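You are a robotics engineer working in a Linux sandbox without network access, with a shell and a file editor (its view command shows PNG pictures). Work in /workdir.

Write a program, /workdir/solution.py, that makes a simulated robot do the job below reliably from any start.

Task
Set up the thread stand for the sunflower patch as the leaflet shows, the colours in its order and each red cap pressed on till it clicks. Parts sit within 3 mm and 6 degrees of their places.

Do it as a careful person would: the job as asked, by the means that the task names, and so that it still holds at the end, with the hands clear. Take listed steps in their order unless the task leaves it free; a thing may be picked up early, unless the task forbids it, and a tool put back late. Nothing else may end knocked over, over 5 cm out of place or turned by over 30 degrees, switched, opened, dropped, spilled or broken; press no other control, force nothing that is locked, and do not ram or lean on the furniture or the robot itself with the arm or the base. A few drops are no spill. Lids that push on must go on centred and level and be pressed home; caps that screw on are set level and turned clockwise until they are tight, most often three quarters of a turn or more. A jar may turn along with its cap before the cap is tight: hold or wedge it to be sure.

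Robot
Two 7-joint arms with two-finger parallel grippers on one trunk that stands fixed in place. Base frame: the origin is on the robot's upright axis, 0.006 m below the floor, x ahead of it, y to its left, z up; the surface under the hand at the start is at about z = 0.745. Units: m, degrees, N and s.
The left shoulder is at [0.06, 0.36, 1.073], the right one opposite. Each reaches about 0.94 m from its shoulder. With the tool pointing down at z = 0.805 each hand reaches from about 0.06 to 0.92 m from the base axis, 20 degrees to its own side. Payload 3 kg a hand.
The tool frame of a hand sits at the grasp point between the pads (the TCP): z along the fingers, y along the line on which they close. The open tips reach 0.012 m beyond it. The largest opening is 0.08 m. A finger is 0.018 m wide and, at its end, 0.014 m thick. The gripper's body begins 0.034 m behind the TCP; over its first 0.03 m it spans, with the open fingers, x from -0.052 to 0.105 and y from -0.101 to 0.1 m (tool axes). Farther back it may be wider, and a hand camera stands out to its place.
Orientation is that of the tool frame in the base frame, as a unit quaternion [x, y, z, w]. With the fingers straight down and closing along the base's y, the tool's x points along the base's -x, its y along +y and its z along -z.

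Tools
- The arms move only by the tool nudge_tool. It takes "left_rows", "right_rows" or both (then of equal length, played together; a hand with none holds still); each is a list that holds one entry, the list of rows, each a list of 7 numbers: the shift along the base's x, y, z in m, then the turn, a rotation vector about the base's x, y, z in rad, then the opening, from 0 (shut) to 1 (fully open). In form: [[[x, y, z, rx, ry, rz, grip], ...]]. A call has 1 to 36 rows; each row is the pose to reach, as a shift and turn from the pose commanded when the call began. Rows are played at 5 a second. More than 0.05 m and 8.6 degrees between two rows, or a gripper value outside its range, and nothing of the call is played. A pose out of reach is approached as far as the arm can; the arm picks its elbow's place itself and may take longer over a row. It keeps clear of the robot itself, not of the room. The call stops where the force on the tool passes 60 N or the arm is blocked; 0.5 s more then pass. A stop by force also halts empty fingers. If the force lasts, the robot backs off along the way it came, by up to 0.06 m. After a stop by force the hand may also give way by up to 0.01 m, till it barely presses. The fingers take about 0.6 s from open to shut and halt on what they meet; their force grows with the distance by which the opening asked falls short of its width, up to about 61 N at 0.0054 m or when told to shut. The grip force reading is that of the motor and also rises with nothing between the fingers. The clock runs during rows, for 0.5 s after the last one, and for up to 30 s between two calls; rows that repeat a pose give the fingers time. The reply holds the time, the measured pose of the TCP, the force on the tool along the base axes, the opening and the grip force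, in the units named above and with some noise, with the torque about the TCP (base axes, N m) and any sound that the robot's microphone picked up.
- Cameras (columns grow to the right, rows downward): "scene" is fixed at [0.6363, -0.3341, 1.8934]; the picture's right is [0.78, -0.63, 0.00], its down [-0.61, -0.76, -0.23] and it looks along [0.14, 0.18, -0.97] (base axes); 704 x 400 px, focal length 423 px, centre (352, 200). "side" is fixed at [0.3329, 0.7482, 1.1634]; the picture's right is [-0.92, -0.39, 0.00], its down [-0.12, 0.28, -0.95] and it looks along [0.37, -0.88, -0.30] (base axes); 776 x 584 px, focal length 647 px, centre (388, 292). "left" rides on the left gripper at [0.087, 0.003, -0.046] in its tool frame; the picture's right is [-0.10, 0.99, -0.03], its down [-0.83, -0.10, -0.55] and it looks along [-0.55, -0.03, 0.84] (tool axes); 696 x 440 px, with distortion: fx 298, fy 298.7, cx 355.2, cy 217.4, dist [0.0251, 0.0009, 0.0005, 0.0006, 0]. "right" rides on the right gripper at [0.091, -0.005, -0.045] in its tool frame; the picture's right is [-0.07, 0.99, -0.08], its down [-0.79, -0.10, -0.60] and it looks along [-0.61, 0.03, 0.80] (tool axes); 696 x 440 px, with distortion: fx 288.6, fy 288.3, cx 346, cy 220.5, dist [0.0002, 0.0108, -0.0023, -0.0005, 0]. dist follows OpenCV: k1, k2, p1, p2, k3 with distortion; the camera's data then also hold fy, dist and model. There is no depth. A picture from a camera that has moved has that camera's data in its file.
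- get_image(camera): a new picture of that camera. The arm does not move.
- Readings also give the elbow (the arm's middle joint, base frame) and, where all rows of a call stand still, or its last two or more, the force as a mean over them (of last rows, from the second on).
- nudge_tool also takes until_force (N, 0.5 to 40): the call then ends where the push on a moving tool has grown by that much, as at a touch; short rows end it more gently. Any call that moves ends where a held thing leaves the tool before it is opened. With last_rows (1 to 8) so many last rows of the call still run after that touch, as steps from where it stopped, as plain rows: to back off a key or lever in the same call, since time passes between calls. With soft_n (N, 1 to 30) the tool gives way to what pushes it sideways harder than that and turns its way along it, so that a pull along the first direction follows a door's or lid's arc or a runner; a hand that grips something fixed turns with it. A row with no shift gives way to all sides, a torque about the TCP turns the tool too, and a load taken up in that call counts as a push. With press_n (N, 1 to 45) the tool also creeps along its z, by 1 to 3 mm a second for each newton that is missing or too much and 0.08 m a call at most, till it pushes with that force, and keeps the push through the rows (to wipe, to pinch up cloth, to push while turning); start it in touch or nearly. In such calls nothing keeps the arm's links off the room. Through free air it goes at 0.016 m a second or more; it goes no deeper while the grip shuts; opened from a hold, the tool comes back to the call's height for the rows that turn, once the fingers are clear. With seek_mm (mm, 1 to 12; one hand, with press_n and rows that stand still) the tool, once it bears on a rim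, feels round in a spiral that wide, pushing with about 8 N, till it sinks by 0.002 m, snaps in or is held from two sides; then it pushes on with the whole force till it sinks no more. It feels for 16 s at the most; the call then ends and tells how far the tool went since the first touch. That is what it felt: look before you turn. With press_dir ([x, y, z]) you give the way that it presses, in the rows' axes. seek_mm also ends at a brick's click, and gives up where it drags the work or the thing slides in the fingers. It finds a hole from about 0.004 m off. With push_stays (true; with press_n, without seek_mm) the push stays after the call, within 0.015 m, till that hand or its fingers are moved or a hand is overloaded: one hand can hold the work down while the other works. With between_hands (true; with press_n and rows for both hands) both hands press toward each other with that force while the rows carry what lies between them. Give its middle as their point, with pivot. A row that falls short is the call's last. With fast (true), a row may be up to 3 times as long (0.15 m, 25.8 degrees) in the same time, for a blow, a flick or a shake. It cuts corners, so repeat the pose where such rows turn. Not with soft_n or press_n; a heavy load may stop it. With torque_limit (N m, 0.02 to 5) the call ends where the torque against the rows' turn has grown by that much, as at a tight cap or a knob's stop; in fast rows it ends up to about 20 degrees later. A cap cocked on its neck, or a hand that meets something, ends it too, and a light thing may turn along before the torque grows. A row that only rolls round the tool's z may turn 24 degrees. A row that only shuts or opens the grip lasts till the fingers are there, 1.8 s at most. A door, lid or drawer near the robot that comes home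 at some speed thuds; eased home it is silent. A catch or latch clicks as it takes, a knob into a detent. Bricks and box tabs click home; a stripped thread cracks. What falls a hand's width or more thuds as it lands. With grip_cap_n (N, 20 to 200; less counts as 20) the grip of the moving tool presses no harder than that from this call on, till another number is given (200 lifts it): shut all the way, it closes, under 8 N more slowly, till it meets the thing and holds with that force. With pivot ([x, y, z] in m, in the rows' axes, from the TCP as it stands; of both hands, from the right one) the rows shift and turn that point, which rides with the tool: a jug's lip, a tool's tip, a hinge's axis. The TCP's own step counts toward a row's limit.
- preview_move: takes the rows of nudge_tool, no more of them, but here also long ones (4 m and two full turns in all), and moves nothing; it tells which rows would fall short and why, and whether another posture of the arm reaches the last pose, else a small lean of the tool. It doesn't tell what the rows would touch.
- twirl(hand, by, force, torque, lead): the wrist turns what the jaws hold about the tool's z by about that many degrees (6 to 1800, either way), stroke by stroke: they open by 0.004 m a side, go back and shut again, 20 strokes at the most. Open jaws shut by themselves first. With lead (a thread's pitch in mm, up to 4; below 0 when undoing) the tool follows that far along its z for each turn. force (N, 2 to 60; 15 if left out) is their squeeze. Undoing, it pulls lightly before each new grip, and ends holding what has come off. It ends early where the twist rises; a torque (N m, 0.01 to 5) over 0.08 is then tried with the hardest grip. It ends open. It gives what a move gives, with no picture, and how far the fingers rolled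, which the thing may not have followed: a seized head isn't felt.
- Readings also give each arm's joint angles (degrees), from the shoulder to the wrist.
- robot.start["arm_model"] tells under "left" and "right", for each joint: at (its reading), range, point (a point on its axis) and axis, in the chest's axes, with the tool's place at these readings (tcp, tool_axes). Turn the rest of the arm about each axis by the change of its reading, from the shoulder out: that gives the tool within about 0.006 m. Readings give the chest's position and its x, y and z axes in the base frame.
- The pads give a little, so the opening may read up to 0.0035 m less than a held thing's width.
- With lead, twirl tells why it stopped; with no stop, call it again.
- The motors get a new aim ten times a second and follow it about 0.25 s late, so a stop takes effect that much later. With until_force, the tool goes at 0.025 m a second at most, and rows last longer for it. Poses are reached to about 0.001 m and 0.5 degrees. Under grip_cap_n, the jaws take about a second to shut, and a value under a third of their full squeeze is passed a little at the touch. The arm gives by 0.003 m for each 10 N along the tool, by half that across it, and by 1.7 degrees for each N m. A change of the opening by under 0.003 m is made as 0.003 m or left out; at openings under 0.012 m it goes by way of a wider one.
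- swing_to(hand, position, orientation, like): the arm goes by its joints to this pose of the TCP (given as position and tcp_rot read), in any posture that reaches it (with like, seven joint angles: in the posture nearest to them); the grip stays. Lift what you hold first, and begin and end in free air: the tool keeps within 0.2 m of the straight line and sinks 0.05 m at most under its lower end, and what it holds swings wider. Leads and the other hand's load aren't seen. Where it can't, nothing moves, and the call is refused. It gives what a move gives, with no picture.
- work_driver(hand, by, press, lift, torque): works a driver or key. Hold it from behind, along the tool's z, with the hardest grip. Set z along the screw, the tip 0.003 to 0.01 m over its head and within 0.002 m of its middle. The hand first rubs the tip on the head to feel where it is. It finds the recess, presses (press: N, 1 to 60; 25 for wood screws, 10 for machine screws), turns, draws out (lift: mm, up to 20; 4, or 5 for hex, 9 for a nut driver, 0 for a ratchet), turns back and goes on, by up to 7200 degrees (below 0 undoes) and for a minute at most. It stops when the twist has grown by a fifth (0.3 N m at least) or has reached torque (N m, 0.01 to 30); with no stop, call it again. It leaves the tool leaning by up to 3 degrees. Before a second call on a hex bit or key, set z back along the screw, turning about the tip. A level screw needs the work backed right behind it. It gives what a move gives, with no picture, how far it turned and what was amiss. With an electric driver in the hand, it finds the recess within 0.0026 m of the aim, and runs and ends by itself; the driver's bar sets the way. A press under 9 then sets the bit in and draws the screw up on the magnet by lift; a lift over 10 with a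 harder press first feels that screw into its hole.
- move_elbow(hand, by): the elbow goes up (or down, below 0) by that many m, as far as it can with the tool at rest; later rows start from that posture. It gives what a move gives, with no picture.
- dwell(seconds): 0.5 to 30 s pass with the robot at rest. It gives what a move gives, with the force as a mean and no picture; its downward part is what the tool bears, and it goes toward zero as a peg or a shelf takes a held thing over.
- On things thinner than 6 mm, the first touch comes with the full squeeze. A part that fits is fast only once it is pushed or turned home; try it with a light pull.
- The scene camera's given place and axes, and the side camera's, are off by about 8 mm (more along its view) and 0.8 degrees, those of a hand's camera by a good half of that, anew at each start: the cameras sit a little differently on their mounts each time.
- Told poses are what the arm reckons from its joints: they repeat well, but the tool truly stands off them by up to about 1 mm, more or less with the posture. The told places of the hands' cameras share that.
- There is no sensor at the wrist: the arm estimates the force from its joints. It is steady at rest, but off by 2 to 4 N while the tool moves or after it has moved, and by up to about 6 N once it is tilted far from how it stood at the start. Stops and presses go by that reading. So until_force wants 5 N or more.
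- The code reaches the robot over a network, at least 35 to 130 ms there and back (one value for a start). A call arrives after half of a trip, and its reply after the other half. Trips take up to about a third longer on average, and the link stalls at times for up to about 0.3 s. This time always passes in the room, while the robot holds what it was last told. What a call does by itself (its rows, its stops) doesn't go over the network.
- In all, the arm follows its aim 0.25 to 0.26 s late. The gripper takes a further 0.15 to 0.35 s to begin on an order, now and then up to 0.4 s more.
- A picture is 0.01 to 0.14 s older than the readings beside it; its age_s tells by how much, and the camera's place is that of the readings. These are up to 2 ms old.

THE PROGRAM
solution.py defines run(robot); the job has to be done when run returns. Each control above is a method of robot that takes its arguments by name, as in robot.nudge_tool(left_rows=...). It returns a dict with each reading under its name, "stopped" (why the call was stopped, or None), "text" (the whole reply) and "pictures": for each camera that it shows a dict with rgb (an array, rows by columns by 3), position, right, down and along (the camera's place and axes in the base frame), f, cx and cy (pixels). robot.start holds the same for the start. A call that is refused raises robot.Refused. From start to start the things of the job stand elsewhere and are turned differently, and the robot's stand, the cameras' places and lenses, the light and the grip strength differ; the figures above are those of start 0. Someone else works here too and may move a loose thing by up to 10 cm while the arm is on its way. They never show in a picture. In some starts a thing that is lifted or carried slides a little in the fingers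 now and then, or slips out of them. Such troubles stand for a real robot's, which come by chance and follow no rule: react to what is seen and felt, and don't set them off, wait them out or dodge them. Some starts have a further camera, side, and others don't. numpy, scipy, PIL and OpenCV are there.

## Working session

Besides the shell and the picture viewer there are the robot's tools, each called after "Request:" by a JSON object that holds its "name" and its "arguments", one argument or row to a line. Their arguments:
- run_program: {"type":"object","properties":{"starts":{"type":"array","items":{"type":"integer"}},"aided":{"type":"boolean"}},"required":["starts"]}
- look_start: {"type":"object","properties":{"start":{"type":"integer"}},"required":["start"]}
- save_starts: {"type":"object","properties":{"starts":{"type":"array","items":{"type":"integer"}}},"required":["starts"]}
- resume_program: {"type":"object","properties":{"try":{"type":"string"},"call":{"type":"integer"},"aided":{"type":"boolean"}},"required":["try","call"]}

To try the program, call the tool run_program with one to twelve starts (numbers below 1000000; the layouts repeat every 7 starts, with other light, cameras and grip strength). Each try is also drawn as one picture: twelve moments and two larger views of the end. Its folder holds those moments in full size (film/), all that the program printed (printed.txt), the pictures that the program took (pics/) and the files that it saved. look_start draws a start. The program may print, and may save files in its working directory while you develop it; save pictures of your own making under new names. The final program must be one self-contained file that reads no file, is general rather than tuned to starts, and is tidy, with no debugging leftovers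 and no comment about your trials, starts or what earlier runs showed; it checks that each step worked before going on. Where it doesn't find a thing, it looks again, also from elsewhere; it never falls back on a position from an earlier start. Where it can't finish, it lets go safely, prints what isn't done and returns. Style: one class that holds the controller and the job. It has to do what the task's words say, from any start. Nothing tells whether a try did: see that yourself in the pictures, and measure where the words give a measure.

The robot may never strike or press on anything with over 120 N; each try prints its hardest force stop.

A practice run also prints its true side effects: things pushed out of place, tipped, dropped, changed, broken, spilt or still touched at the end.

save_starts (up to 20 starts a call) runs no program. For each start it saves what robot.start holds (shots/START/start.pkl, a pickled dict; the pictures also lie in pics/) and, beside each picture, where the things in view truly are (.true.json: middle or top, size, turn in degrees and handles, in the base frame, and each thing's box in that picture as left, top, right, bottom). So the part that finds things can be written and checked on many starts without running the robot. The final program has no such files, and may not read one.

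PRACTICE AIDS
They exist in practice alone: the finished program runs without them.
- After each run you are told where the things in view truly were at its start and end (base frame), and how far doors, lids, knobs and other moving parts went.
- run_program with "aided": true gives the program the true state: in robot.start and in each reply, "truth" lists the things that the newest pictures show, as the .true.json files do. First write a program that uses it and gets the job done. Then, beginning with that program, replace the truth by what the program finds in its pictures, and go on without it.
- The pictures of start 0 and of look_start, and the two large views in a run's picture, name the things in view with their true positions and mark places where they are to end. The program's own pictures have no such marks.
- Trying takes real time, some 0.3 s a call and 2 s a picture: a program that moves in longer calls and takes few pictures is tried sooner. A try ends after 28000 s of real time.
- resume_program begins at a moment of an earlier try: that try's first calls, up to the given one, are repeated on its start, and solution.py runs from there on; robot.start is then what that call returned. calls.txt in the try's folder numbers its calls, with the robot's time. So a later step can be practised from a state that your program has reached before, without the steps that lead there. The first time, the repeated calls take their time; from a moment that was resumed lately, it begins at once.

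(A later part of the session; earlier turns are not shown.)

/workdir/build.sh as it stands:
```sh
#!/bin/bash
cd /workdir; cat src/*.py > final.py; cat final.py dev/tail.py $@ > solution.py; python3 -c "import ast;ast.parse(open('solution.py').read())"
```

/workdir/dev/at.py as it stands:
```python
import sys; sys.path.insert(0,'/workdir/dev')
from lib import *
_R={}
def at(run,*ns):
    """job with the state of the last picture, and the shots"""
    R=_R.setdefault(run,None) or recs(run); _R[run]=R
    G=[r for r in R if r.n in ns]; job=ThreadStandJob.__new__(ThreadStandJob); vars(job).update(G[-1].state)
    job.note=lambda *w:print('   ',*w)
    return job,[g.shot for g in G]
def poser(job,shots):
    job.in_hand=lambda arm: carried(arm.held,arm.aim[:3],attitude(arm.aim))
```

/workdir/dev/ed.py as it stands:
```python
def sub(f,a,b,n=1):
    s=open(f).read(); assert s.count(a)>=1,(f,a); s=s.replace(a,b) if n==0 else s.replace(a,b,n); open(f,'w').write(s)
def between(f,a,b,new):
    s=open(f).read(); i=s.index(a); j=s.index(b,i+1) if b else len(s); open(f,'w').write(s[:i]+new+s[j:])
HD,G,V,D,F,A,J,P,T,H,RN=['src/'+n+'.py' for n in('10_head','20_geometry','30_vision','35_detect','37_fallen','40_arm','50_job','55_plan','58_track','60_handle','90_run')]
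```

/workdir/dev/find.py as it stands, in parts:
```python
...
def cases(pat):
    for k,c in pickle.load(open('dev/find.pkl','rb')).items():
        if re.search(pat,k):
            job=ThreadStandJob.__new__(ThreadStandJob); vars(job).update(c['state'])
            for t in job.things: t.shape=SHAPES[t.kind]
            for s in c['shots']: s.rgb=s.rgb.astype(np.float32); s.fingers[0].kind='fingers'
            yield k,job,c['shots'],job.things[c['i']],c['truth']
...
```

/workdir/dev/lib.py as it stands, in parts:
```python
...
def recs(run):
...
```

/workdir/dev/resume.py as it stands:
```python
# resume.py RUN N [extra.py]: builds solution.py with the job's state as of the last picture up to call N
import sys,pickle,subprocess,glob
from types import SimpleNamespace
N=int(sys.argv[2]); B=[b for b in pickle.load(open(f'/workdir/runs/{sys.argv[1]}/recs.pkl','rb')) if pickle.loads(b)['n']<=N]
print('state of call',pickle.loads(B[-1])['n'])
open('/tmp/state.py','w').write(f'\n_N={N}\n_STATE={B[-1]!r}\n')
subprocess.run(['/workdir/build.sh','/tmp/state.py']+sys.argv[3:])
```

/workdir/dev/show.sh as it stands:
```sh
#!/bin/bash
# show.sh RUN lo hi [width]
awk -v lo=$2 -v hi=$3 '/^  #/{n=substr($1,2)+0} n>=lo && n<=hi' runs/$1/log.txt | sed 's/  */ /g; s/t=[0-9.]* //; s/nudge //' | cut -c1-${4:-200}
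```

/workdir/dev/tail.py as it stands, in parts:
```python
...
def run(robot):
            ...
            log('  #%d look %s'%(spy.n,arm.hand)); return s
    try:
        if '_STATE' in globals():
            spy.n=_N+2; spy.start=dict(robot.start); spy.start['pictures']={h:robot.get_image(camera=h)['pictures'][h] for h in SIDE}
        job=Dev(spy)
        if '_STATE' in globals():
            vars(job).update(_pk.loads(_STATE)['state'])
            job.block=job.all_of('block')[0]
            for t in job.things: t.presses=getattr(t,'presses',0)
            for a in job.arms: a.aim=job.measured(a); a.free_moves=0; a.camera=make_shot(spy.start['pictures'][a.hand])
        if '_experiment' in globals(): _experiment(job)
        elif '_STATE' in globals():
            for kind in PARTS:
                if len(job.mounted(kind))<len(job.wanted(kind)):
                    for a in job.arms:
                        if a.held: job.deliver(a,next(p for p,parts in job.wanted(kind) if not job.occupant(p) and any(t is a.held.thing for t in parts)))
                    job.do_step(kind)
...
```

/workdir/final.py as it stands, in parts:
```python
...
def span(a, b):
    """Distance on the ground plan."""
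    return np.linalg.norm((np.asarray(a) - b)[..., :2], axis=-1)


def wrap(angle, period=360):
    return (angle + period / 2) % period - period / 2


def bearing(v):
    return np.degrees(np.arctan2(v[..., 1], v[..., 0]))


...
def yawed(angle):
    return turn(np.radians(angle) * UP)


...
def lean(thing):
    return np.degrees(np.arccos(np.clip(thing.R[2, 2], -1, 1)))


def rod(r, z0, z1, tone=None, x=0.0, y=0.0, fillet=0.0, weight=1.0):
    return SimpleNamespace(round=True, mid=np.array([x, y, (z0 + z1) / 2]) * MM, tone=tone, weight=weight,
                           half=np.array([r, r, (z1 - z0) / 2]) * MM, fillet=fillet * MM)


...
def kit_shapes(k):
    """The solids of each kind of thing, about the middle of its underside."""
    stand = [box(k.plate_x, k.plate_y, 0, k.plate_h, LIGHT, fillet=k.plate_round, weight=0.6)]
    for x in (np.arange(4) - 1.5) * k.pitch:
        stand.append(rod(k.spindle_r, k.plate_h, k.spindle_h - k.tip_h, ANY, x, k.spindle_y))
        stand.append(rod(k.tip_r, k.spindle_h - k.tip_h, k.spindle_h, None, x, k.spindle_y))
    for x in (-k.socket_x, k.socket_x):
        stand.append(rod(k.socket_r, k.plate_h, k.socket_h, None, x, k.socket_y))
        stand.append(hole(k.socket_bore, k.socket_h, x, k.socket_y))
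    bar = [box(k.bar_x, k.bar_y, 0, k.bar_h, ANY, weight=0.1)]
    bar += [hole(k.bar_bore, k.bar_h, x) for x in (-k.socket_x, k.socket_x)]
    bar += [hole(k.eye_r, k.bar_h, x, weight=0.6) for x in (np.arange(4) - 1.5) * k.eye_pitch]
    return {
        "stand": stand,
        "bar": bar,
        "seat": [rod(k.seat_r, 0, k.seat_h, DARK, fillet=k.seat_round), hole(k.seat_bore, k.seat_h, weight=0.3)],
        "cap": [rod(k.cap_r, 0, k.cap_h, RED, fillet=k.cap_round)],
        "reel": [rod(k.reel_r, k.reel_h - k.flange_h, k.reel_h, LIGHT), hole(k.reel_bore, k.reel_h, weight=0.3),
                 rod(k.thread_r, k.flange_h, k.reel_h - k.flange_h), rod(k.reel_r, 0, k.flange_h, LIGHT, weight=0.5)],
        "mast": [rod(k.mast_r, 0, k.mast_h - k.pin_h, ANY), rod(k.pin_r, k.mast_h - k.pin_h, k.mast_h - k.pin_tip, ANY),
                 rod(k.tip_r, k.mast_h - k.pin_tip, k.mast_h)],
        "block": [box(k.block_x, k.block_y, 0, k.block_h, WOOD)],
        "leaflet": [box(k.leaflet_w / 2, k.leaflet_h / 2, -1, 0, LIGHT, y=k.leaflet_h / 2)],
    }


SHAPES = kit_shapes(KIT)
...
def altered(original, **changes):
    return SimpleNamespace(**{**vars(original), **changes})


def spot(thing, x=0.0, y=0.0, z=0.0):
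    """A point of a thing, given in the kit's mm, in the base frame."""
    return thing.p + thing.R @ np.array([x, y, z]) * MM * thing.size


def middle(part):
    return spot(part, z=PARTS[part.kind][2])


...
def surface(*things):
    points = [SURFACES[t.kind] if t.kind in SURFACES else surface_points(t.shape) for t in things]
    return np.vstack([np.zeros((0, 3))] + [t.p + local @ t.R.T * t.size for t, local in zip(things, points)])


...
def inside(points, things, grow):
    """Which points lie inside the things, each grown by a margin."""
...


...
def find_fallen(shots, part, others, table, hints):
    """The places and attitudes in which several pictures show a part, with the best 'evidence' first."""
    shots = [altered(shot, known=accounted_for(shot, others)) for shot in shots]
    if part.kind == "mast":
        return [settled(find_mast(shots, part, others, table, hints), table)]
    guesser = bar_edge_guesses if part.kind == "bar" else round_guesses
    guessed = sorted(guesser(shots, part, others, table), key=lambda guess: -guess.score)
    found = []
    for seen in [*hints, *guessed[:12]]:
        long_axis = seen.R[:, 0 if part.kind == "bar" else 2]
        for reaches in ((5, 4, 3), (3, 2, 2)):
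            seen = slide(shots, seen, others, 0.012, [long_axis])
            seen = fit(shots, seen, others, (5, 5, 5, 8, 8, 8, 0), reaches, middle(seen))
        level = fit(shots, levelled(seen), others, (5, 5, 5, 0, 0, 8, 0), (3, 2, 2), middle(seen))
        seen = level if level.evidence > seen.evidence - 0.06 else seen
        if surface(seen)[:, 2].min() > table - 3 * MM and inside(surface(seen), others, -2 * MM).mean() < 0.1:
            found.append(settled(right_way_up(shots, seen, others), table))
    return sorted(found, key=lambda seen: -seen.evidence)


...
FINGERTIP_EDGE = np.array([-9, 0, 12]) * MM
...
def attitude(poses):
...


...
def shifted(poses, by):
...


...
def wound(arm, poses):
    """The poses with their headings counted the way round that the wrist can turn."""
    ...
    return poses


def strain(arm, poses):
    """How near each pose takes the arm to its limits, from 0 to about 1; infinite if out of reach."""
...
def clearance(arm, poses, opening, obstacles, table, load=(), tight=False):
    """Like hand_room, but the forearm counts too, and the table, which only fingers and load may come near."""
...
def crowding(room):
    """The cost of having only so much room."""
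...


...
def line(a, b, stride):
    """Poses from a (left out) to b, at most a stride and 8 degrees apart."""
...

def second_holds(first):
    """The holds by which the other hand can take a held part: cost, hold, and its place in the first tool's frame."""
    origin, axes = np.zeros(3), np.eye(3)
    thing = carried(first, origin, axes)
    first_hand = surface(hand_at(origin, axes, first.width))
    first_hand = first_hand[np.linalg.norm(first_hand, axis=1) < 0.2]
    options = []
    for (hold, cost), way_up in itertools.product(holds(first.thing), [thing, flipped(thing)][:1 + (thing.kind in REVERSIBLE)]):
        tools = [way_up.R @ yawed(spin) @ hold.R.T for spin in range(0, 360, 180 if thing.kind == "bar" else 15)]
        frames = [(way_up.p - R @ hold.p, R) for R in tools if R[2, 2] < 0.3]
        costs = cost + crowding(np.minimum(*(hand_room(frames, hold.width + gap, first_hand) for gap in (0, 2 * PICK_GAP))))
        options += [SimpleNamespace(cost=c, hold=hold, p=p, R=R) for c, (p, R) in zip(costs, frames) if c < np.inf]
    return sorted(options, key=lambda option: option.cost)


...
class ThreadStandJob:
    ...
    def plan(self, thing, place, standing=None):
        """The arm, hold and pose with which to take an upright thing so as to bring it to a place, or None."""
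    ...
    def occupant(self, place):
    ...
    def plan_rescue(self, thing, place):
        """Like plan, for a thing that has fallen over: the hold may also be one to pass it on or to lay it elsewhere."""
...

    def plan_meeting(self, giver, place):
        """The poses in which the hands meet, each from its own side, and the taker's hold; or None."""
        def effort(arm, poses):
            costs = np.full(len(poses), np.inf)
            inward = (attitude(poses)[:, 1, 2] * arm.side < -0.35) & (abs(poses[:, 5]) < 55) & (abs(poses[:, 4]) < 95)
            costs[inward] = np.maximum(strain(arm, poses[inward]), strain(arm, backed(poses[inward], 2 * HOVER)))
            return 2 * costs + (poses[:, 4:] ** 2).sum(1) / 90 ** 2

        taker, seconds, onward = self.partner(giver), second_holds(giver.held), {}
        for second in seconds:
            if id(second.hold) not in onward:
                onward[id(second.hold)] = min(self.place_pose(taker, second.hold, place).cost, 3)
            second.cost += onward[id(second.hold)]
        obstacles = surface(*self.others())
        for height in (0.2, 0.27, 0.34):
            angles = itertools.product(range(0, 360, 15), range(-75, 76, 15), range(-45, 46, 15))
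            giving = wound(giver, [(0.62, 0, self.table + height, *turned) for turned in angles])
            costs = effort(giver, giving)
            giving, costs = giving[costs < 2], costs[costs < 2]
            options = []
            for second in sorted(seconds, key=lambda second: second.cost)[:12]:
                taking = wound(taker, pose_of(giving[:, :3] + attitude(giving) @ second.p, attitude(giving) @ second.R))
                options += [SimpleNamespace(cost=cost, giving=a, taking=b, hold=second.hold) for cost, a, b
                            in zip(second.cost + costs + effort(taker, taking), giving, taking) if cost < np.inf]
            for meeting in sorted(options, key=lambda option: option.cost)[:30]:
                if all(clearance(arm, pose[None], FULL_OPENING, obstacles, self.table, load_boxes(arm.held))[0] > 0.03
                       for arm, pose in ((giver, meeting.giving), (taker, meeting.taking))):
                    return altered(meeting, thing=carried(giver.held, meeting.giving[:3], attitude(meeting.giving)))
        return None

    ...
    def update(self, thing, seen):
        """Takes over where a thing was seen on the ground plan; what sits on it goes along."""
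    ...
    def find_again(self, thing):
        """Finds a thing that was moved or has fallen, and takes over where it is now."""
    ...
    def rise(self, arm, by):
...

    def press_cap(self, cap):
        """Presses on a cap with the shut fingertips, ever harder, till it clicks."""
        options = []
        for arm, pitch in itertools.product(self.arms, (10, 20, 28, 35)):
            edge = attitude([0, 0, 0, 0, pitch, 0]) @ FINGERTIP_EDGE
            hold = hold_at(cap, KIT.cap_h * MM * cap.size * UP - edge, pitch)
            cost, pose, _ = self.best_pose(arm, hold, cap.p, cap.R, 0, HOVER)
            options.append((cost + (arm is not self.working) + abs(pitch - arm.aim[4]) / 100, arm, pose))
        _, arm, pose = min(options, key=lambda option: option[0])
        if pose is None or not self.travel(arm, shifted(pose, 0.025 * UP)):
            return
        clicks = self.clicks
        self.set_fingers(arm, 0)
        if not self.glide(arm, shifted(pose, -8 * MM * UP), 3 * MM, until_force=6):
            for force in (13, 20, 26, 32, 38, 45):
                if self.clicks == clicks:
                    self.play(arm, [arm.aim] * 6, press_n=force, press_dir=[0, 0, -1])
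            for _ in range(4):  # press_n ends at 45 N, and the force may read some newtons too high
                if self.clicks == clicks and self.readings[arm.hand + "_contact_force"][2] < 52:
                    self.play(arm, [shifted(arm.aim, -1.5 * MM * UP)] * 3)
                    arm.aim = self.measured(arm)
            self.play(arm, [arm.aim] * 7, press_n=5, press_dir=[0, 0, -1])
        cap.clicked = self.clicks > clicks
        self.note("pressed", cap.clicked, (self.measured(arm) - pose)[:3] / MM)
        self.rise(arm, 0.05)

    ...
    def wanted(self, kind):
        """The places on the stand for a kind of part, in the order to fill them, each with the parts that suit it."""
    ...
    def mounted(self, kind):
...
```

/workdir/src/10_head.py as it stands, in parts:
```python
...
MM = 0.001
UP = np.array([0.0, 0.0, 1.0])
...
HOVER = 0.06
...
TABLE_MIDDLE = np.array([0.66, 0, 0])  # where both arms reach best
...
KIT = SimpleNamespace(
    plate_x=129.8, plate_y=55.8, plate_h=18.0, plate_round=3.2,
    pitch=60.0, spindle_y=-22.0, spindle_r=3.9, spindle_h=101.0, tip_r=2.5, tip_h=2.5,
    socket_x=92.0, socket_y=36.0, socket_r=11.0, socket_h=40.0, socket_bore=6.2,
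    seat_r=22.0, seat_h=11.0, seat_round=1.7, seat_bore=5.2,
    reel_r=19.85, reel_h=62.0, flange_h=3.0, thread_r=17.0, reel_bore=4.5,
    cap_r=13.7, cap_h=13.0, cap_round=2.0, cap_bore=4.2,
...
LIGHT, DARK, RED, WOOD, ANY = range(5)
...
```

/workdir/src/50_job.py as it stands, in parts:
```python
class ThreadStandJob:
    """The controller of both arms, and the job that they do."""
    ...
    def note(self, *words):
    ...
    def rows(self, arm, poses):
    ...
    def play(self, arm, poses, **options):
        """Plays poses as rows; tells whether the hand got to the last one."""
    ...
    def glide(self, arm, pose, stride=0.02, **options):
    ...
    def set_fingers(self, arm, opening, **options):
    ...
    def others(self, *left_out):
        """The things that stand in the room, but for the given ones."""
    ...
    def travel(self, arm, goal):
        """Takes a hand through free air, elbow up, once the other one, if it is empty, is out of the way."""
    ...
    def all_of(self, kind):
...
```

```bash
cd /workdir && python3 - <<'E'
import sys; sys.path.insert(0,'dev')
from ed import *
sub(HD,'thread_r=17.0','thread_r=17.1')
sub(G,'''                 rod(k.thread_r, k.flange_h, k.reel_h - k.flange_h), rod(k.reel_r, 0, k.flange_h, LIGHT, weight=0.5)],''',
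'''                 rod(k.thread_r, k.flange_h, k.reel_h - k.flange_h, ANY, weight=0.35),
                 rod(k.reel_r, 0, k.flange_h, LIGHT, weight=0.5)],''')
E
for d in runs/01[45]_*; do grep -A400 LOST $d/log.txt | grep 'LOST\|found again' | grep -A1 LOST | grep -v '^--' | sed "s/^\[[0-9]*\]/${d:5}/; s/  */ /g" | cut -c1-120; done; dev/show.sh 015_start34 138 143 330
```

```text
014_start27 LOST mast [ 0.8126 0.0395 0.9334 14.5921 24.7309 -0.4969]
014_start28 LOST seat [ 0.6471 -0.3689 0.9018 -37.6698 28.152 -0.061 ]
014_start28 found again seat [ 0.6473 -0.369 0.7447] [ 0.6535 -0.3756 0.7449] 0.0000
014_start31 LOST cap [ 0.7524 -0.2149 0.8928 -4.2794 28.0035 0.3588]
014_start31 found again cap [ 0.7529 -0.2148 0.7357] [ 0.7052 -0.0966 0.7487] 180.0000
015_start27 LOST cap [ 0.7372 -0.162 0.9051 -15.639 27.687 -0.0529]
015_start27 found again cap [ 0.7369 -0.1619 0.748 ] [ 0.7454 -0.1808 0.748 ] 0.0000
015_start30 LOST seat [ 0.8259 -0.0109 0.9037 -11.3273 27.8956 0.0941]
015_start30 found again seat [ 0.8257 -0.0108 0.7377] [ 0.8157 -0.0576 0.7552] 0.0000
015_start34 LOST seat [ 0.6366 -0.4023 0.8786 -43.4219 27.6801 -0.0665]
015_start34 found again seat [ 0.6364 -0.4021 0.7496] [ 0.6359 -0.4013 0.7496] 0.0000
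015_start34 LOST seat [ 0.6775 -0.28 0.9062 -22.1185 28.1922 -0.0332]
015_start34 found again seat [ 0.6774 -0.28 0.7496] [ 0.7387 -0.3246 0.7496] 0.0000
015_start34 LOST reel [ 0.6169 0.2404 0.8115 4.2237 19.9498 0.1885]
015_start34 found again reel [0.6172 0.2406 0.7496] [0.8361 0.3194 0.7496] 0.0000
015_start35 LOST seat [ 0.6948 -0.2554 0.9046 -17.1922 27.9859 0.015 ]
015_start35 found again seat [ 0.695 -0.2555 0.7475] [ 0.6621 -0.2975 0.7476] 0.0000
 #138 look left
[37] measure reel [-0.1427 0.6437 0.0082] 0.8998 1.0000
 #139 l n=14 d=[ -0.2 0.7 -60. ] {'until_force': 9} -> [0.6168, 0.2406, 0.7909] F[1.6, 0.3, -0.4] w0.0477/0.0 q[-23, 36, 30, 124, -82, 18, -99] 
 #140 l n=2 d=[0. 0. 0.] {'grip_cap_n': 40} -> [0.6167, 0.2405, 0.7909] F[1.6, 0.1, -0.2] w0.0338/40.1 q[-23, 36, 30, 124, -82, 18, -99] 
[37] gripped reel 33.8000 37.6908 [-0.2805 0.0266 -0.4483]
 #141 l n=4 d=[ 0. 0. 20.] -> [0.6169, 0.2403, 0.8114] F[2.3, 0.2, -0.6] w0.0189/0.0 q[-25, 33, 32, 125, -77, 18, -102] stopped in row 4 (left hand): the held thing left the tool; the commanded pose is now the measured one ['stopped in row 4 (left hand): the held thing left the tool; the commanded pose is now the measured one']
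 #142 dwell r n=1 d=[0 0 0] {'seconds': 2} -> [0.4501, -0.4796, 1.0497] F[2.3, 1.0, -0.1] w0.0479/0.1 q[7, -28, -21, 150, -22, 51, -119] ['heard: thud, thud']
[37] LOST reel [ 0.6169 0.2404 0.8115 4.2237 19.9498 0.1885]
 #143 l n=5 d=[ 0. 0. 50.] -> [0.6162, 0.2414, 0.8613] F[1.9, -0.5, -0.8] w0.0796/0.1 q[-30, 26, 38, 129, -66, 20, -112] 
```

```bash
cd /workdir && cat > /tmp/x.py <<'E'
def _experiment(job):
    l,r=job.arms
    job.set_fingers(l,0.029,grip_cap_n=40)
    P=line(l.aim,shifted(l.aim,0.02*UP),6*MM)
    job.robot.nudge_tool(**job.rows(l,P))
    for i in range(5):
        rep=job.robot.get_image(camera='left' if i%2==0 else 'scene')
        job.note([(t['centre'],t.get('tilt')) for t in rep['truth'] if 'embroid' in t['name'] and span(t['centre'],np.array([.55,.24,0]))<0.17])
E
python3 dev/resume.py 015_start34 139 /tmp/x.py
```

```text
state of call 138
```

Request:
{"name": "resume_program", "arguments": {
  "try": "015_start34",
  "call": 139,
  "aided": true
}}

```text
start 34: the program ran to its end; ended at 342 s after 9 calls; force stops 0; side effects: the hand isn't clear of stand reel brown; picture: runs/017_start34/film.png
truly, at the start (base frame, m): thread stand base middle [0.757, -0.036, 0.797], turned -105.0 degrees; reel seat middle [0.578, -0.272, 0.754], turned -94.0 degrees; yellow embroidery reel middle [0.937, 0.215, 0.778], turned -133.0 degrees; reel seat middle [0.569, -0.397, 0.754], turned -87.0 degrees; blue embroidery reel middle [0.849, 0.136, 0.778], turned -90.0 degrees; reel seat middle [0.688, -0.28, 0.754], turned -98.0 degrees; brown embroidery reel middle [0.617, 0.24, 0.778], turned -93.0 degrees; reel seat middle [0.636, -0.403, 0.754], turned -86.0 degrees; green embroidery reel middle [0.76, 0.216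, 0.778], turned -117.0 degrees; guide mast middle [0.857, -0.256, 0.831], turned -146.0 degrees; guide mast middle [0.862, -0.313, 0.831], turned -177.0 degrees; thread guide bar middle [0.588, -0.081, 0.755], turned -99.0 degrees; reel cap middle [0.682, -0.21, 0.755], turned -121.0 degrees; reel cap middle [0.736, -0.215, 0.755], turned -143.0 degrees; reel cap middle [0.751, -0.36, 0.755], turned -130.0 degrees; reel cap middle [0.861, -0.38, 0.755], turned -93.0 degrees
truly, at the end (base frame, m): thread stand base middle [0.756, -0.036, 0.797], turned -105.0 degrees; reel seat middle [0.759, 0.052, 0.771], turned -80.0 degrees; yellow embroidery reel middle [0.758, 0.052, 0.806], turned -159.0 degrees; reel seat middle [0.729, -0.058, 0.771], turned -50.0 degrees; blue embroidery reel middle [0.743, -0.003, 0.806], turned -63.0 degrees; reel seat middle [0.743, -0.002, 0.771], turned -56.0 degrees; brown embroidery reel middle [0.593, 0.257, 0.766], turned -97.0 degrees; reel seat middle [0.714, -0.113, 0.771], turned -90.0 degrees; green embroidery reel middle [0.76, 0.216, 0.778], turned -117.0 degrees; guide mast middle [0.857, -0.256, 0.831], turned -146.0 degrees; guide mast middle [0.862, -0.313, 0.831], turned -177.0 degrees; thread guide bar middle [0.588, -0.081, 0.755], turned -99.0 degrees; reel cap middle [0.682, -0.21, 0.755], turned -121.0 degrees; reel cap middle [0.736, -0.215, 0.755], turned -143.0 degrees; reel cap middle [0.751, -0.36, 0.755], turned -130.0 degrees; reel cap middle [0.861, -0.38, 0.755], turned -93.0 degrees
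```

```bash
cd /workdir && cut -c1-260 runs/017_start34/log.txt
```

```text
  #142 nudge l t=340.0 n=2 d=[0. 0. 0.] {'grip_cap_n': 40} -> [0.6171, 0.2405, 0.7909] F[1.7, 0.2, -0.3] w0.0338/27.5 q[-23, 36, 30, 124, -82, 18, -99]  
  #143 nudge l t=341.6 n=4 d=[ 0.  0. 20.]  -> [0.6171, 0.2405, 0.8113] F[2.2, -0.5, -1.5] w0.029/0.0 q[-25, 33, 32, 125, -77, 18, -102] stopped in row 4 (left hand): the held thing left the tool; the commanded pose is now the measured one ['stopped in row 4 (
[0] [([0.593, 0.257, 0.766], 92)]
[0] [([0.593, 0.257, 0.766], 92)]
[0] [([0.593, 0.257, 0.766], 92)]
[0] [([0.593, 0.257, 0.766], 92)]
[0] [([0.593, 0.257, 0.766], 92)]
cpu 0.1333
```

```bash
cd /workdir && sed -i 's/l,0.029,/l,0.0,/' /tmp/x.py && python3 dev/resume.py 015_start34 139 /tmp/x.py
```

```text
state of call 138
```

Request:
{"name": "resume_program", "arguments": {
  "try": "015_start34",
  "call": 139,
  "aided": true
}}

```text
start 34: the program ran to its end; ended at 342 s after 9 calls; force stops 0; side effects: stand reel brown is still touched; picture: runs/018_start34/film.png
truly, at the start (base frame, m): thread stand base middle [0.757, -0.036, 0.797], turned -105.0 degrees; reel seat middle [0.578, -0.272, 0.754], turned -94.0 degrees; yellow embroidery reel middle [0.937, 0.215, 0.778], turned -133.0 degrees; reel seat middle [0.569, -0.397, 0.754], turned -87.0 degrees; blue embroidery reel middle [0.849, 0.136, 0.778], turned -90.0 degrees; reel seat middle [0.688, -0.28, 0.754], turned -98.0 degrees; brown embroidery reel middle [0.617, 0.24, 0.778], turned -93.0 degrees; reel seat middle [0.636, -0.403, 0.754], turned -86.0 degrees; green embroidery reel middle [0.76, 0.216, 0.778], turned -117.0 degrees; guide mast middle [0.857, -0.256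, 0.831], turned -146.0 degrees; guide mast middle [0.862, -0.313, 0.831], turned -177.0 degrees; thread guide bar middle [0.588, -0.081, 0.755], turned -99.0 degrees; reel cap middle [0.682, -0.21, 0.755], turned -121.0 degrees; reel cap middle [0.736, -0.215, 0.755], turned -143.0 degrees; reel cap middle [0.751, -0.36, 0.755], turned -130.0 degrees; reel cap middle [0.861, -0.38, 0.755], turned -93.0 degrees
truly, at the end (base frame, m): thread stand base middle [0.756, -0.036, 0.797], turned -105.0 degrees; reel seat middle [0.759, 0.052, 0.771], turned -80.0 degrees; yellow embroidery reel middle [0.758, 0.052, 0.806], turned -159.0 degrees; reel seat middle [0.729, -0.058, 0.771], turned -50.0 degrees; blue embroidery reel middle [0.743, -0.003, 0.806], turned -63.0 degrees; reel seat middle [0.743, -0.002, 0.771], turned -56.0 degrees; brown embroidery reel middle [0.617, 0.24, 0.798], turned -93.0 degrees; reel seat middle [0.714, -0.113, 0.771], turned -90.0 degrees; green embroidery reel middle [0.76, 0.216, 0.778], turned -117.0 degrees; guide mast middle [0.857, -0.256, 0.831], turned -146.0 degrees; guide mast middle [0.862, -0.313, 0.831], turned -177.0 degrees; thread guide bar middle [0.588, -0.081, 0.755], turned -99.0 degrees; reel cap middle [0.682, -0.21, 0.755], turned -121.0 degrees; reel cap middle [0.736, -0.215, 0.755], turned -143.0 degrees; reel cap middle [0.751, -0.36, 0.755], turned -130.0 degrees; reel cap middle [0.861, -0.38, 0.755], turned -93.0 degrees
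```

```bash
cd /workdir && cut -c1-160 runs/018_start34/log.txt
```

```text
  #142 nudge l t=339.9 n=2 d=[0. 0. 0.] {'grip_cap_n': 40} -> [0.6171, 0.2405, 0.791] F[1.7, 0.3, -0.2] w0.0338/40.3 q[-23, 36, 30, 124, -82, 18, -99]  
  #143 nudge l t=341.4 n=4 d=[ 0.  0. 20.]  -> [0.6168, 0.2404, 0.8117] F[2.2, -0.2, -1.4] w0.0338/40.7 q[-25, 33, 32, 125, -77, 18, -102]  
[0] [([0.617, 0.241, 0.798], 0)]
[0] [([0.617, 0.241, 0.798], 0)]
[0] [([0.617, 0.24, 0.798], 0)]
[0] [([0.617, 0.24, 0.798], 0)]
[0] [([0.617, 0.24, 0.798], 0)]
cpu 0.1252
```

```bash
cd /workdir && rm -rf runs/017_* runs/018_* && cat > /tmp/e.py <<'E'
import sys; sys.path.insert(0,'dev')
from ed import *
sub(F,'''        if surface(seen)[:, 2].min() > table - 3 * MM and inside(surface(seen), others, -2 * MM).mean() < 0.1:
''','''        core = 0.7 * surface(seen) + 0.3 * middle(seen)
        if surface(seen)[:, 2].min() > table - 3 * MM and inside(core, others, 0).mean() < 0.1:
''')
sub(A,'''def second_holds(first):''','''def touches(part):
    """Poses that have the edge of the shut fingertips on top of a part; across it, if it can roll."""
    points = surface(part)
    top = points[points[:, 2] > points[:, 2].max() - MM]
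    spots = [0.7 * top[np.argmax(top @ yawed(angle)[:, 0])] + 0.3 * top.mean(0) for angle in range(0, 360, 45)]
    poses = np.array([(*point, heading, pitch, 0) for point in spots for heading in drag_headings(part, 45)
                      for pitch in (0, 15, 30, 45, 57)])
    return shifted(poses, -attitude(poses) @ FINGERTIP_EDGE)


def drag_headings(part, askew):
    """All headings, or for a part that can roll, those near its axis."""
    rolls = part.kind != "bar" and 60 < lean(part) < 120
    return [bearing(part.R[:, 2]) + angle for angle in range(0, 360, 15) if not rolls or abs(wrap(angle, 180)) <= askew]


def drag_ways(part, obstacles):
    """The level ways along which a part can slide, each with the room and reach that this gains."""
    points = surface(part)
    walls = KDTree(obstacles[obstacles[:, 2] > points[:, 2].min() + 3 * MM])
    ways, before = [], walls.query(points)[0].min()
    for heading in drag_headings(part, 0):
        for length in np.arange(0.01, 0.085, 0.01):
            way = length * yawed(heading)[:, 0]
            room = walls.query(points + way)[0].min()
            if room < min(before, 6 * MM) - 0.5 * MM:
                break
            nearer = span(middle(part), TABLE_MIDDLE) - span(middle(part) + way, TABLE_MIDDLE)
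            ways.append((min(room, 0.05) - before + 0.3 * nearer - 0.1 * length, way))
    return sorted(ways, key=lambda option: -option[0])


def second_holds(first):''')
sub(P,'''    def plan_meeting(self''','''    def plan_drag(self, thing):
        """The arm, pose and way with which fingertips can draw a part out of a spot where it can't be taken; or None."""
        obstacles = surface(*self.others(thing))
        options = []
        for arm in self.arms:
            poses = wound(arm, touches(thing))
            costs = np.maximum(strain(arm, poses), strain(arm, shifted(poses, HOVER * UP)))
            poses, costs = poses[costs < np.inf], costs[costs < np.inf]
            costs += crowding(clearance(arm, poses, 0, obstacles, self.table, tight=True))
            options += [(cost, arm, pose) for cost, pose in zip(costs, poses) if cost < np.inf]
        options = sorted(options, key=lambda option: option[0])[:12]
        for (gain, way), (_, arm, pose) in itertools.product(drag_ways(thing, obstacles), options):
            path = np.array(line(pose, shifted(pose, way), 0.015))
            if (gain > 0 and crowding(clearance(arm, path, 0, obstacles, self.table, tight=True)).max() < np.inf
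                    and strain(arm, path[-1:])[0] < np.inf):
                return SimpleNamespace(arm=arm, pose=pose, way=way)
        return None

    def plan_meeting(self''')
E
python3 /tmp/e.py; cat > dev/mc.py <<'E'
import sys; sys.path.insert(0,'dev')
from at import *
def setup(run,kind):
    R=recs(run); 
    for r in R:
        job=ThreadStandJob.__new__(ThreadStandJob); vars(job).update(r.state); job.note=lambda *w:None
        if job.order and len(job.mounted(kind))==(1 if kind!='bar' else 0) and any(a.held and a.held.thing.kind==kind for a in job.arms): break
    arm=next(a for a in job.arms if a.held); t=arm.held.thing; arm.held=None
    for x in job.things: x.shape=SHAPES[x.kind]
    place=next(p for p,parts in job.wanted(kind) if not job.occupant(p))
    return job,t,place
def can(job,t,place): return bool(lean(t)<8 and job.plan(t,place) or job.plan_rescue(t,place))
def drop(job,t):
    l=(middle(t)-job.stand.p)@job.stand.R/MM/job.size
    z=job.table+(KIT.plate_h*MM*job.size if abs(l[0])<KIT.plate_x and abs(l[1])<KIT.plate_y else 0)
    t.p=t.p+(z-surface(t)[:,2].min())*UP
if __name__=='__main__':
  run,kind=sys.argv[1:3]; job,t,place=setup(run,kind); print(run,kind,job.stand.p,bearing(job.stand.R[:,0]))
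  for y in (130,100,75,45,30,15,0,-22,-50,-80):
    row=''
    for x in (-150,-118,-60,-30,0,30,60,118,150):
        t.R=np.eye(3); t.p=spot(job.stand,x,y,0); drop(job,t)
        if inside(surface(t)+0.5*MM*UP,job.others(t),0).any(): row+=' '; continue
        c='.'
        for k in range(3):
            if can(job,t,place): break
            pl=job.plan_drag(t) if k<2 else None
            if not pl: c='X' if k==0 else 'x'; break
            t.p=t.p+pl.way; drop(job,t); c=str(k+1)
        row+=c
    print('%4d'%y,row,flush=True)
E
export OMP_NUM_THREADS=1; (time python3 dev/mc.py 015_start32 cap > /tmp/a.txt) 2>&1 | grep real & python3 dev/mc.py 015_start32 seat > /tmp/b.txt; wait; paste /tmp/a.txt /tmp/b.txt
```

```text
real	3m17.324s
015_start32 cap [ 0.7699 -0.0357  0.7488] -87.36461971724741	015_start32 seat [ 0.7699 -0.0359  0.7488] -87.4139216345653
 130 .XXXXXx  	 130 XXXXXXx  
 100 .xXXXxxX1	 100 ..XXxxxx 
  75 ..XXX....	  75 .       .
  45 ..XXXxx..	  45   21.11  
  30 ..XXXxx..	  30    X11   
  15 .1XXXXX1.	  15  1x1222. 
   0 .1X X X1.	   0     X X. 
 -22 1       .	 -22     1 1. 
 -50 ..1 1 1..	 -50    ..... 
 -80 .........	 -80   .......
```

```bash
cd /workdir && cat > /tmp/e.py <<'E'
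import sys; sys.path.insert(0,'dev')
from ed import *
between(A,'''    poses = np.array([(*point, heading, pitch, 0) for point in spots''','''def drag_headings''','''    poses = np.array([(*point, *angles) for point in spots
                      for angles in itertools.product(drag_headings(part, 45), (0, 10, 20, 32, 45, 57), (-18, 0, 18))])
    tool = attitude(poses)
    return shifted(poses, -tool @ FINGERTIP_EDGE - 13 * MM * np.sign(tool[:, 2:, 1].round(6)) * tool[:, :, 1])


''')
E
python3 /tmp/e.py; sed -i 's/^  run,kind=sys.argv\[1:3\]; job,t,place=setup(run,kind);/  run,kind=sys.argv[1:3]; job,t,place=setup(run,kind); pull=float(sys.argv[3]); job.update(job.stand,altered(job.stand,p=job.stand.p-[pull,0,0]));/; s/t.p=spot(job.stand,x,y,0); drop/t.p=spot(job.stand,x,y,0)+np.array([pull,0,0])*(y>56); drop/; s/for y in (130,100,75,45,30,15,0,-22,-50,-80)/for y in (130,100,80,45,30,15,0)/' dev/mc.py
export OMP_NUM_THREADS=1; python3 dev/mc.py 015_start32 cap 0 > /tmp/a.txt & python3 dev/mc.py 015_start32 cap 0.04 > /tmp/b.txt; wait; paste /tmp/a.txt /tmp/b.txt
```

```text
015_start32 cap [ 0.7699 -0.0357  0.7488] -87.36461971724741	015_start32 cap [ 0.7299 -0.0357  0.7488] -87.36461971724741
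 130 .XXXXXX  	 130 .XXXX11  
 100 .xxXxxxx1	 100 ..XXX...1
  80 ..xxx....	  80 ...X.....
  45 ..xxxxx..	  45 ..22222..
  30 ..XXXxx..	  30 ..x2.2x..
  15 .1XXXxX1.	  15 .1X2X.x1.
   0 .1X X X1.	   0 .1X X X1.
```

```bash
cd /workdir && cat > /tmp/e.py <<'E'
import sys; sys.path.insert(0,'dev')
from ed import *
between(A,'def touches(part):','def drag_headings','''def top_spots(part):
    """Points on top of a part that a fingertip can press on."""
    points = surface(part)
    top = points[points[:, 2] > points[:, 2].max() - MM]
    return [0.7 * top[np.argmax(top @ yawed(angle)[:, 0])] + 0.3 * top.mean(0) for angle in range(0, 360, 45)]


''')
sub(A,'''    """The level ways along which a part can slide, each with the room and reach that this gains."""''','''    """The level ways along which a part can slide to more room or into reach, the best first."""''')
sub(A,'''    return sorted(ways, key=lambda option: -option[0])''','''    return [way for gain, way in sorted(ways, key=lambda option: -option[0]) if gain > 0]''')
between(P,'    def plan_drag(self','    def plan_meeting','''    def plan_stroke(self, spots, headings, ways, obstacles):
        """The arm, pose and way for shut fingertips to press on one of the spots and go one of the ways; or None."""
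        touches = np.array([(*point, *angles, 0) for point in spots for angles in itertools.product(headings, range(0, 60, 11))])
        options = []
        for arm in self.arms:
            poses = wound(arm, shifted(touches, -attitude(touches) @ FINGERTIP_EDGE))
            costs = np.maximum(strain(arm, poses), strain(arm, shifted(poses, HOVER * UP)))
            poses, costs = poses[costs < np.inf], costs[costs < np.inf]
            costs += crowding(clearance(arm, poses, 0, obstacles, self.table, tight=True))
            options += [(cost, arm, pose) for cost, pose in zip(costs, poses) if cost < np.inf]
        for way, (_, arm, pose) in itertools.product(ways, sorted(options, key=lambda option: option[0])[:12]):
            path = np.array(line(pose, shifted(pose, way), 0.015))
            room = clearance(arm, path, 0, obstacles, self.table, tight=True)
            if crowding(room).max() < np.inf and strain(arm, path).max() < np.inf:
                return SimpleNamespace(arm=arm, pose=pose, way=way)
        return None

    def plan_drag(self, part):
        """The stroke that draws a part out of a spot where it can't be taken, or None."""
        obstacles = surface(*self.others(part))
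        return self.plan_stroke(top_spots(part), drag_headings(part, 45), drag_ways(part, obstacles), obstacles)

    def plan_pull(self):
        """The stroke that draws the stand nearer by the front of its plate, or None."""
        stand = self.stand
        plate, posts = (altered(stand, kind="piece", shape=shape) for shape in (stand.shape[:1], stand.shape[1:]))
        beside = [thing for thing in self.others(stand) if surface(thing)[:, 2].min() < self.table + 5 * MM]
        ways = [length * yawed(angle) @ -stand.R[:, 1] for length in (0.04, 0.025) for angle in (0, 25, -25)]
        ways = [way for way in ways if not inside(surface(plate) + way, beside, 5 * MM).any()]
        spots = [spot(stand, 0, 8 - KIT.plate_y, KIT.plate_h)]
        return self.plan_stroke(spots, range(0, 360, 10), ways, surface(posts, *self.others(stand)))

''')
sub(H,'''    def press_cap(self, cap):''','''    def stroke(self, plan, force):
        """Presses on a thing with the shut fingertips and draws it along."""
        arm, arm.opening = plan.arm, 0
        if self.travel(arm, shifted(plan.pose, 0.02 * UP)):
            if not self.glide(arm, shifted(plan.pose, -8 * MM * UP), 3 * MM, until_force=6):
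                self.play(arm, [arm.aim] * 4 + line(arm.aim, shifted(arm.aim, plan.way), 3 * MM),
                          press_n=force, press_dir=[0, 0, -1])
        self.rise(arm, HOVER)

    def press_cap(self, cap):''')
E
python3 /tmp/e.py; cat > /tmp/x.py <<'E'
def _experiment(job):
    for i in range(2):
        plan=job.plan_pull(); job.note(plan.arm.hand,plan.pose,plan.way)
        job.stroke(plan,15); job.find_again(job.stand)
    for t in [t for t in job.all_of('cap') if not t.place][:2]:
        plan=job.plan_drag(t); job.note(plan.arm.hand,plan.pose,plan.way)
        job.stroke(plan,8); job.find_again(t)
E
grep -n 'pressed' -B3 runs/015_start32/log.txt | head -4 | cut -c1-80; grep -A3 'pressed' runs/015_start32/log.txt | head -5 | cut -c1-80
```

```text
245-  #141 nudge r t=349.7 n=12 d=[ -0.   -0.7 -33.2] {'until_force': 6} -> [0.7
246-  #142 nudge r t=351.5 n=6 d=[0. 0. 0.] {'press_n': 13, 'press_dir': [0, 0, 
247-  #143 nudge r t=353.5 n=7 d=[0. 0. 0.] {'press_n': 5, 'press_dir': [0, 0, -
248:[38] pressed True [ 0.429  -0.3199  0.4414]
[38] pressed True [ 0.429  -0.3199  0.4414]
  #144 nudge r t=355.2 n=5 d=[ 0.  0. 50.]  -> [0.7471, 0.0502, 0.911] F[-0.1, -
[38] plan cap -30.0000 right 1.0170 [ 0.8115 -0.262   0.7656  6.8345 28.      0.
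  #145 nudge r t=359.0 n=11 d=[  64.4 -312.2  -85.4]  -> [0.8112, -0.2614, 0.827
--
```

```bash
cd /workdir && python3 - <<'E'
import sys; sys.path.insert(0,'dev')
from ed import *
sub('dev/tail.py',"for t in job.things: t.presses=getattr(t,'presses',0)","for t in job.things: t.shape=SHAPES[t.kind]")
E
python3 dev/resume.py 015_start32 146 /tmp/x.py
```

```text
state of call 146
```

Request:
{"name": "resume_program", "arguments": {
  "try": "015_start32",
  "call": 146
}}

```text
start 32: the program ran to its end; ended at 438 s after 27 calls; force stops 0; side effects: none; picture: runs/019_start32/film.png
truly, at the start (base frame, m): thread stand base middle [0.77, -0.036, 0.797], turned -87.0 degrees; reel seat middle [0.686, -0.215, 0.754], turned -117.0 degrees; yellow embroidery reel middle [0.867, 0.213, 0.778], turned -89.0 degrees; reel seat middle [0.579, -0.349, 0.754], turned -86.0 degrees; blue embroidery reel middle [0.677, 0.099, 0.778], turned -111.0 degrees; reel seat middle [0.614, -0.284, 0.754], turned -82.0 degrees; brown embroidery reel middle [0.787, 0.227, 0.778], turned -147.0 degrees; reel seat middle [0.643, -0.431, 0.754], turned -117.0 degrees; green embroidery reel middle [0.676, 0.202, 0.778], turned -115.0 degrees; guide mast middle [0.925, -0.332, 0.832], turned -145.0 degrees; guide mast middle [0.897, -0.383, 0.832], turned 105.0 degrees; thread guide bar middle [0.62, -0.091, 0.754], turned -79.0 degrees; reel cap middle [0.812, -0.262, 0.754], turned -136.0 degrees; reel cap middle [0.74, -0.256, 0.754], turned -67.0 degrees; reel cap middle [0.802, -0.407, 0.754], turned -120.0 degrees; reel cap middle [0.801, -0.469, 0.754], turned -90.0 degrees
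truly, at the end (base frame, m): thread stand base middle [0.77, -0.036, 0.797], turned -87.0 degrees; reel seat middle [0.745, 0.05, 0.771], turned -101.0 degrees; yellow embroidery reel middle [0.745, 0.05, 0.806], turned -140.0 degrees; reel seat middle [0.749, -0.066, 0.771], turned -31.0 degrees; blue embroidery reel middle [0.747, -0.009, 0.806], turned -71.0 degrees; reel seat middle [0.747, -0.007, 0.771], turned -45.0 degrees; brown embroidery reel middle [0.75, -0.066, 0.806], turned -140.0 degrees; reel seat middle [0.752, -0.124, 0.771], turned -62.0 degrees; green embroidery reel middle [0.753, -0.125, 0.806], turned -154.0 degrees; guide mast middle [0.925, -0.332, 0.832], turned -145.0 degrees; guide mast middle [0.897, -0.383, 0.832], turned 105.0 degrees; thread guide bar middle [0.598, -0.098, 0.754], turned -66.0 degrees; reel cap middle [0.812, -0.262, 0.754], turned -136.0 degrees; reel cap middle [0.744, 0.05, 0.843], turned -71.0 degrees; reel cap middle [0.802, -0.407, 0.754], turned -120.0 degrees; reel cap middle [0.801, -0.469, 0.754], turned -90.0 degrees
globals(): _experiment(job)
                                   ~~~~~~~~~~~^^^^^
  File "solution.py", line 2230, in _experiment
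    plan=job.plan_drag(t); job.note(plan.arm.hand,plan.pose,plan.way)
                                    ^^^^^^^^
AttributeError: 'NoneType' object has no attribute 'arm'
```

```bash
cd /workdir && dev/show.sh 019_start32 0 999 210 | grep -v 'look\|^ #[0-9]* [lr] n=[0-9]* d=\[[^]]*\] ->'
```

```text
[1] left [ 0.7191 -0.0378 0.7804 0. 55. 0. ] [-0.04 -0.0018 0. ]
 #151 l n=10 d=[ 0.6 -0.3 -27.4] {'until_force': 6} -> [0.719, -0.0379, 0.7807] F[2.3, 2.2, 1.9] w0.0/22.4 q[14, 58, 23, 86, -120, 39, -55] stopped in row 10 (left hand): the force on the tool changed by as muc
 #152 l n=18 d=[-40. -1.8 0. ] {'press_n': 15, 'press_dir': [0, 0, -1]} -> [0.6831, -0.0391, 0.7651] F[7.0, 2.5, 12.0] w0.0/22.8 q[15, 55, 23, 92, -121, 41, -50] 
[6] candidate [ 0.7695 -0.0357 0.7483] 0.0000 0.4978
[6] found again stand [ 0.7699 -0.0357 0.7488] [ 0.7695 -0.0357 0.7483] 0.0000
[7] left [ 0.7187 -0.0377 0.7804 0. 55. 0. ] [-0.04 -0.0018 0. ]
 #163 l n=10 d=[ -0.2 0.1 -28.1] {'until_force': 6} -> [0.719, -0.0375, 0.7807] F[1.3, 2.2, 3.0] w0.0/22.0 q[1, 65, 41, 87, -128, 49, -62] stopped in row 10 (left hand): the force on the tool changed by as much
 #164 l n=18 d=[-40. -1.8 0. ] {'press_n': 15, 'press_dir': [0, 0, -1]} -> [0.6838, -0.0384, 0.7643] F[10.7, 2.4, 15.2] w0.0/22.4 q[2, 63, 40, 93, -129, 51, -57] 
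 #166 move_ l n=1 d=[0 0 0] {'hand': 'left', 'by': 0.3} -> [0.6785, -0.0396, 0.8172] F[2.1, 2.0, 0.6] w0.0/22.1 q[29, 46, 6, 95, -111, 32, -47] ['left hand out of reach, approached as far as the arm can: row 1'
[13] candidate [ 0.7696 -0.0359 0.7483] 0.0000 0.4749
[13] found again stand [ 0.7695 -0.0357 0.7488] [ 0.7696 -0.0359 0.7483] 0.0000
Traceback (most recent call last):
 File "solution.py", line 2210, in run
 if '_experiment' in globals(): _experiment(job)
 ~~~~~~~~~~~^^^^^
 File "solution.py", line 2230, in _experiment
 plan=job.plan_drag(t); job.note(plan.arm.hand,plan.pose,plan.way)
 ^^^^^^^^
AttributeError: 'NoneType' object has no attribute 'arm'

cpu 14.7616
```

```bash
cd /workdir && rm -rf runs/019_* && python3 - <<'E'
import sys; sys.path.insert(0,'dev')
from ed import *
between(A,'def top_spots(part):','def drag_headings','')
sub(A,'def drag_ways(','''def drag_poses(part):
    """Poses that have the edge of the shut fingertips on top of a part."""
    points = surface(part)
    top = points[points[:, 2] > points[:, 2].max() - MM]
    spots = [0.6 * top[np.argmax(top @ yawed(angle)[:, 0])] + 0.4 * top.mean(0) for angle in range(0, 360, 45)]
    poses = np.array([(*point, heading, pitch, 0) for point in spots for heading in drag_headings(part, 45)
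                      for pitch in range(0, 60, 11)])
    return shifted(poses, -attitude(poses) @ FINGERTIP_EDGE)


def drag_ways(''')
between(P,'    def plan_stroke(self','    def plan_meeting','''    def plan_drag(self, part):
        """The arm, pose and way with which fingertips can draw a part out of a spot where it can't be taken; or None."""
        def effort(arm, poses):
            costs = np.maximum(strain(arm, poses), strain(arm, shifted(poses, HOVER * UP)))
            costs[costs < np.inf] += crowding(clearance(arm, poses[costs < np.inf], 0, obstacles, self.table, tight=True))
            return costs

        obstacles = surface(*self.others(part))
        options = []
        for arm in self.arms:
            poses = wound(arm, drag_poses(part))
            options += [(cost, arm, pose) for cost, pose in zip(effort(arm, poses), poses) if cost < np.inf]
        options.sort(key=lambda option: option[0])
        for way, (_, arm, pose) in itertools.product(drag_ways(part, obstacles), options[:12]):
            if effort(arm, np.array(line(pose, shifted(pose, way), 0.015))).max() < np.inf:
                return SimpleNamespace(arm=arm, pose=pose, way=way)
        return None

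''')
between(H,'    def stroke(self','    def press_cap','''    def drag(self, part):
        """Presses on a part with the shut fingertips and draws it into the open; tells whether that could be tried."""
        plan = self.plan_drag(part)
        if plan is None:
            return False
        arm, arm.opening = plan.arm, 0
        self.note("drag", part.kind, arm.hand, plan.pose, plan.way)
        if self.travel(arm, shifted(plan.pose, 0.02 * UP)):
            if not self.glide(arm, shifted(plan.pose, -8 * MM * UP), 3 * MM, until_force=6):
                self.glide(arm, shifted(arm.aim, plan.way), 3 * MM, press_n=8, press_dir=[0, 0, -1])
        self.rise(arm, HOVER)
        self.find_again(part)
        return True

''')
E
cat > /tmp/x.py <<'E'
def _experiment(job):
    t=[t for t in job.all_of('seat') if not t.place and span(t.p,job.stand.p)<0.12][0]
    job.find_again(t); place=job.wanted('seat')[0][0]
    job.note(job.plan(t,place) is not None,job.plan_rescue(t,place) is not None)
    job.drag(t)
    job.note(job.plan(t,place) is not None,job.plan_rescue(t,place) is not None)
    for t in job.all_of('cap'):
        if job.drag(t): break
E
python3 dev/resume.py 015_start30 40 /tmp/x.py
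```

```text
state of call 39
```

Request:
{"name": "resume_program", "arguments": {
  "try": "015_start30",
  "call": 40
}}

```text
start 30: the program ran to its end; ended at 187 s after 21 calls; force stops 0; side effects: none; picture: runs/020_start30/film.png
truly, at the start (base frame, m): thread stand base middle [0.782, -0.092, 0.787], turned -131.0 degrees; reel seat middle [0.56, -0.301, 0.743], turned -121.0 degrees; green embroidery reel middle [0.735, 0.116, 0.768], turned -63.0 degrees; reel seat middle [0.585, -0.384, 0.743], turned -112.0 degrees; brown embroidery reel middle [0.784, 0.249, 0.768], turned -90.0 degrees; reel seat middle [0.687, -0.334, 0.743], turned -87.0 degrees; blue embroidery reel middle [0.879, 0.091, 0.768], turned -92.0 degrees; reel seat middle [0.651, -0.442, 0.743], turned -101.0 degrees; yellow embroidery reel middle [0.924, 0.198, 0.768], turned -88.0 degrees; guide mast middle [0.848, -0.41, 0.822], turned 52.0 degrees; guide mast middle [0.847, -0.47, 0.822], turned 9.0 degrees; thread guide bar middle [0.624, -0.133, 0.744], turned -122.0 degrees; reel cap middle [0.839, -0.294, 0.744], turned -53.0 degrees; reel cap middle [0.76, -0.267, 0.744], turned -75.0 degrees; reel cap middle [0.634, -0.308, 0.744], turned -99.0 degrees; reel cap middle [0.715, -0.491, 0.744], turned -54.0 degrees
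truly, at the end (base frame, m):
```

```bash
cd /workdir && dev/show.sh 020_start30 0 999 210 | grep -v 'look\|^ #[0-9]* [lr] n=[0-9]* d=\[[^]]*\] ->'
```

```text
[13] candidate [ 0.8159 -0.0576 0.7547] 0.0000 0.5857
[13] found again seat [ 0.8257 -0.0108 0.7377] [ 0.8159 -0.0576 0.7547] 0.0000
[13] False False
[15] False False
[16] drag cap right [ 0.8455 -0.2908 0.764 -37.8314 11. 0. ] [-0.0087 0.0695 0. ]
 #53 r n=10 d=[ 0. 0. -28.2] {'until_force': 6} -> [0.8454, -0.291, 0.7643] F[-0.8, 0.2, -0.1] w0.0/26.8 q[6, 65, 0, 63, -10, 44, -129] stopped in row 10 (right hand): the force on the tool changed by as much a
 #54 r n=24 d=[-8.7 69.5 0. ] {'press_n': 8, 'press_dir': [0, 0, -1]} -> [0.8386, -0.223, 0.7642] F[-0.3, -3.9, 6.2] w0.0/26.4 q[11, 66, 0, 61, -11, 45, -123] 
[17] candidate [ 0.8329 -0.2274 0.7377] 0.0000 0.7000
[17] found again cap [ 0.8401 -0.2949 0.7377] [ 0.8329 -0.2274 0.7377] 0.0000
cpu 17.7694
```

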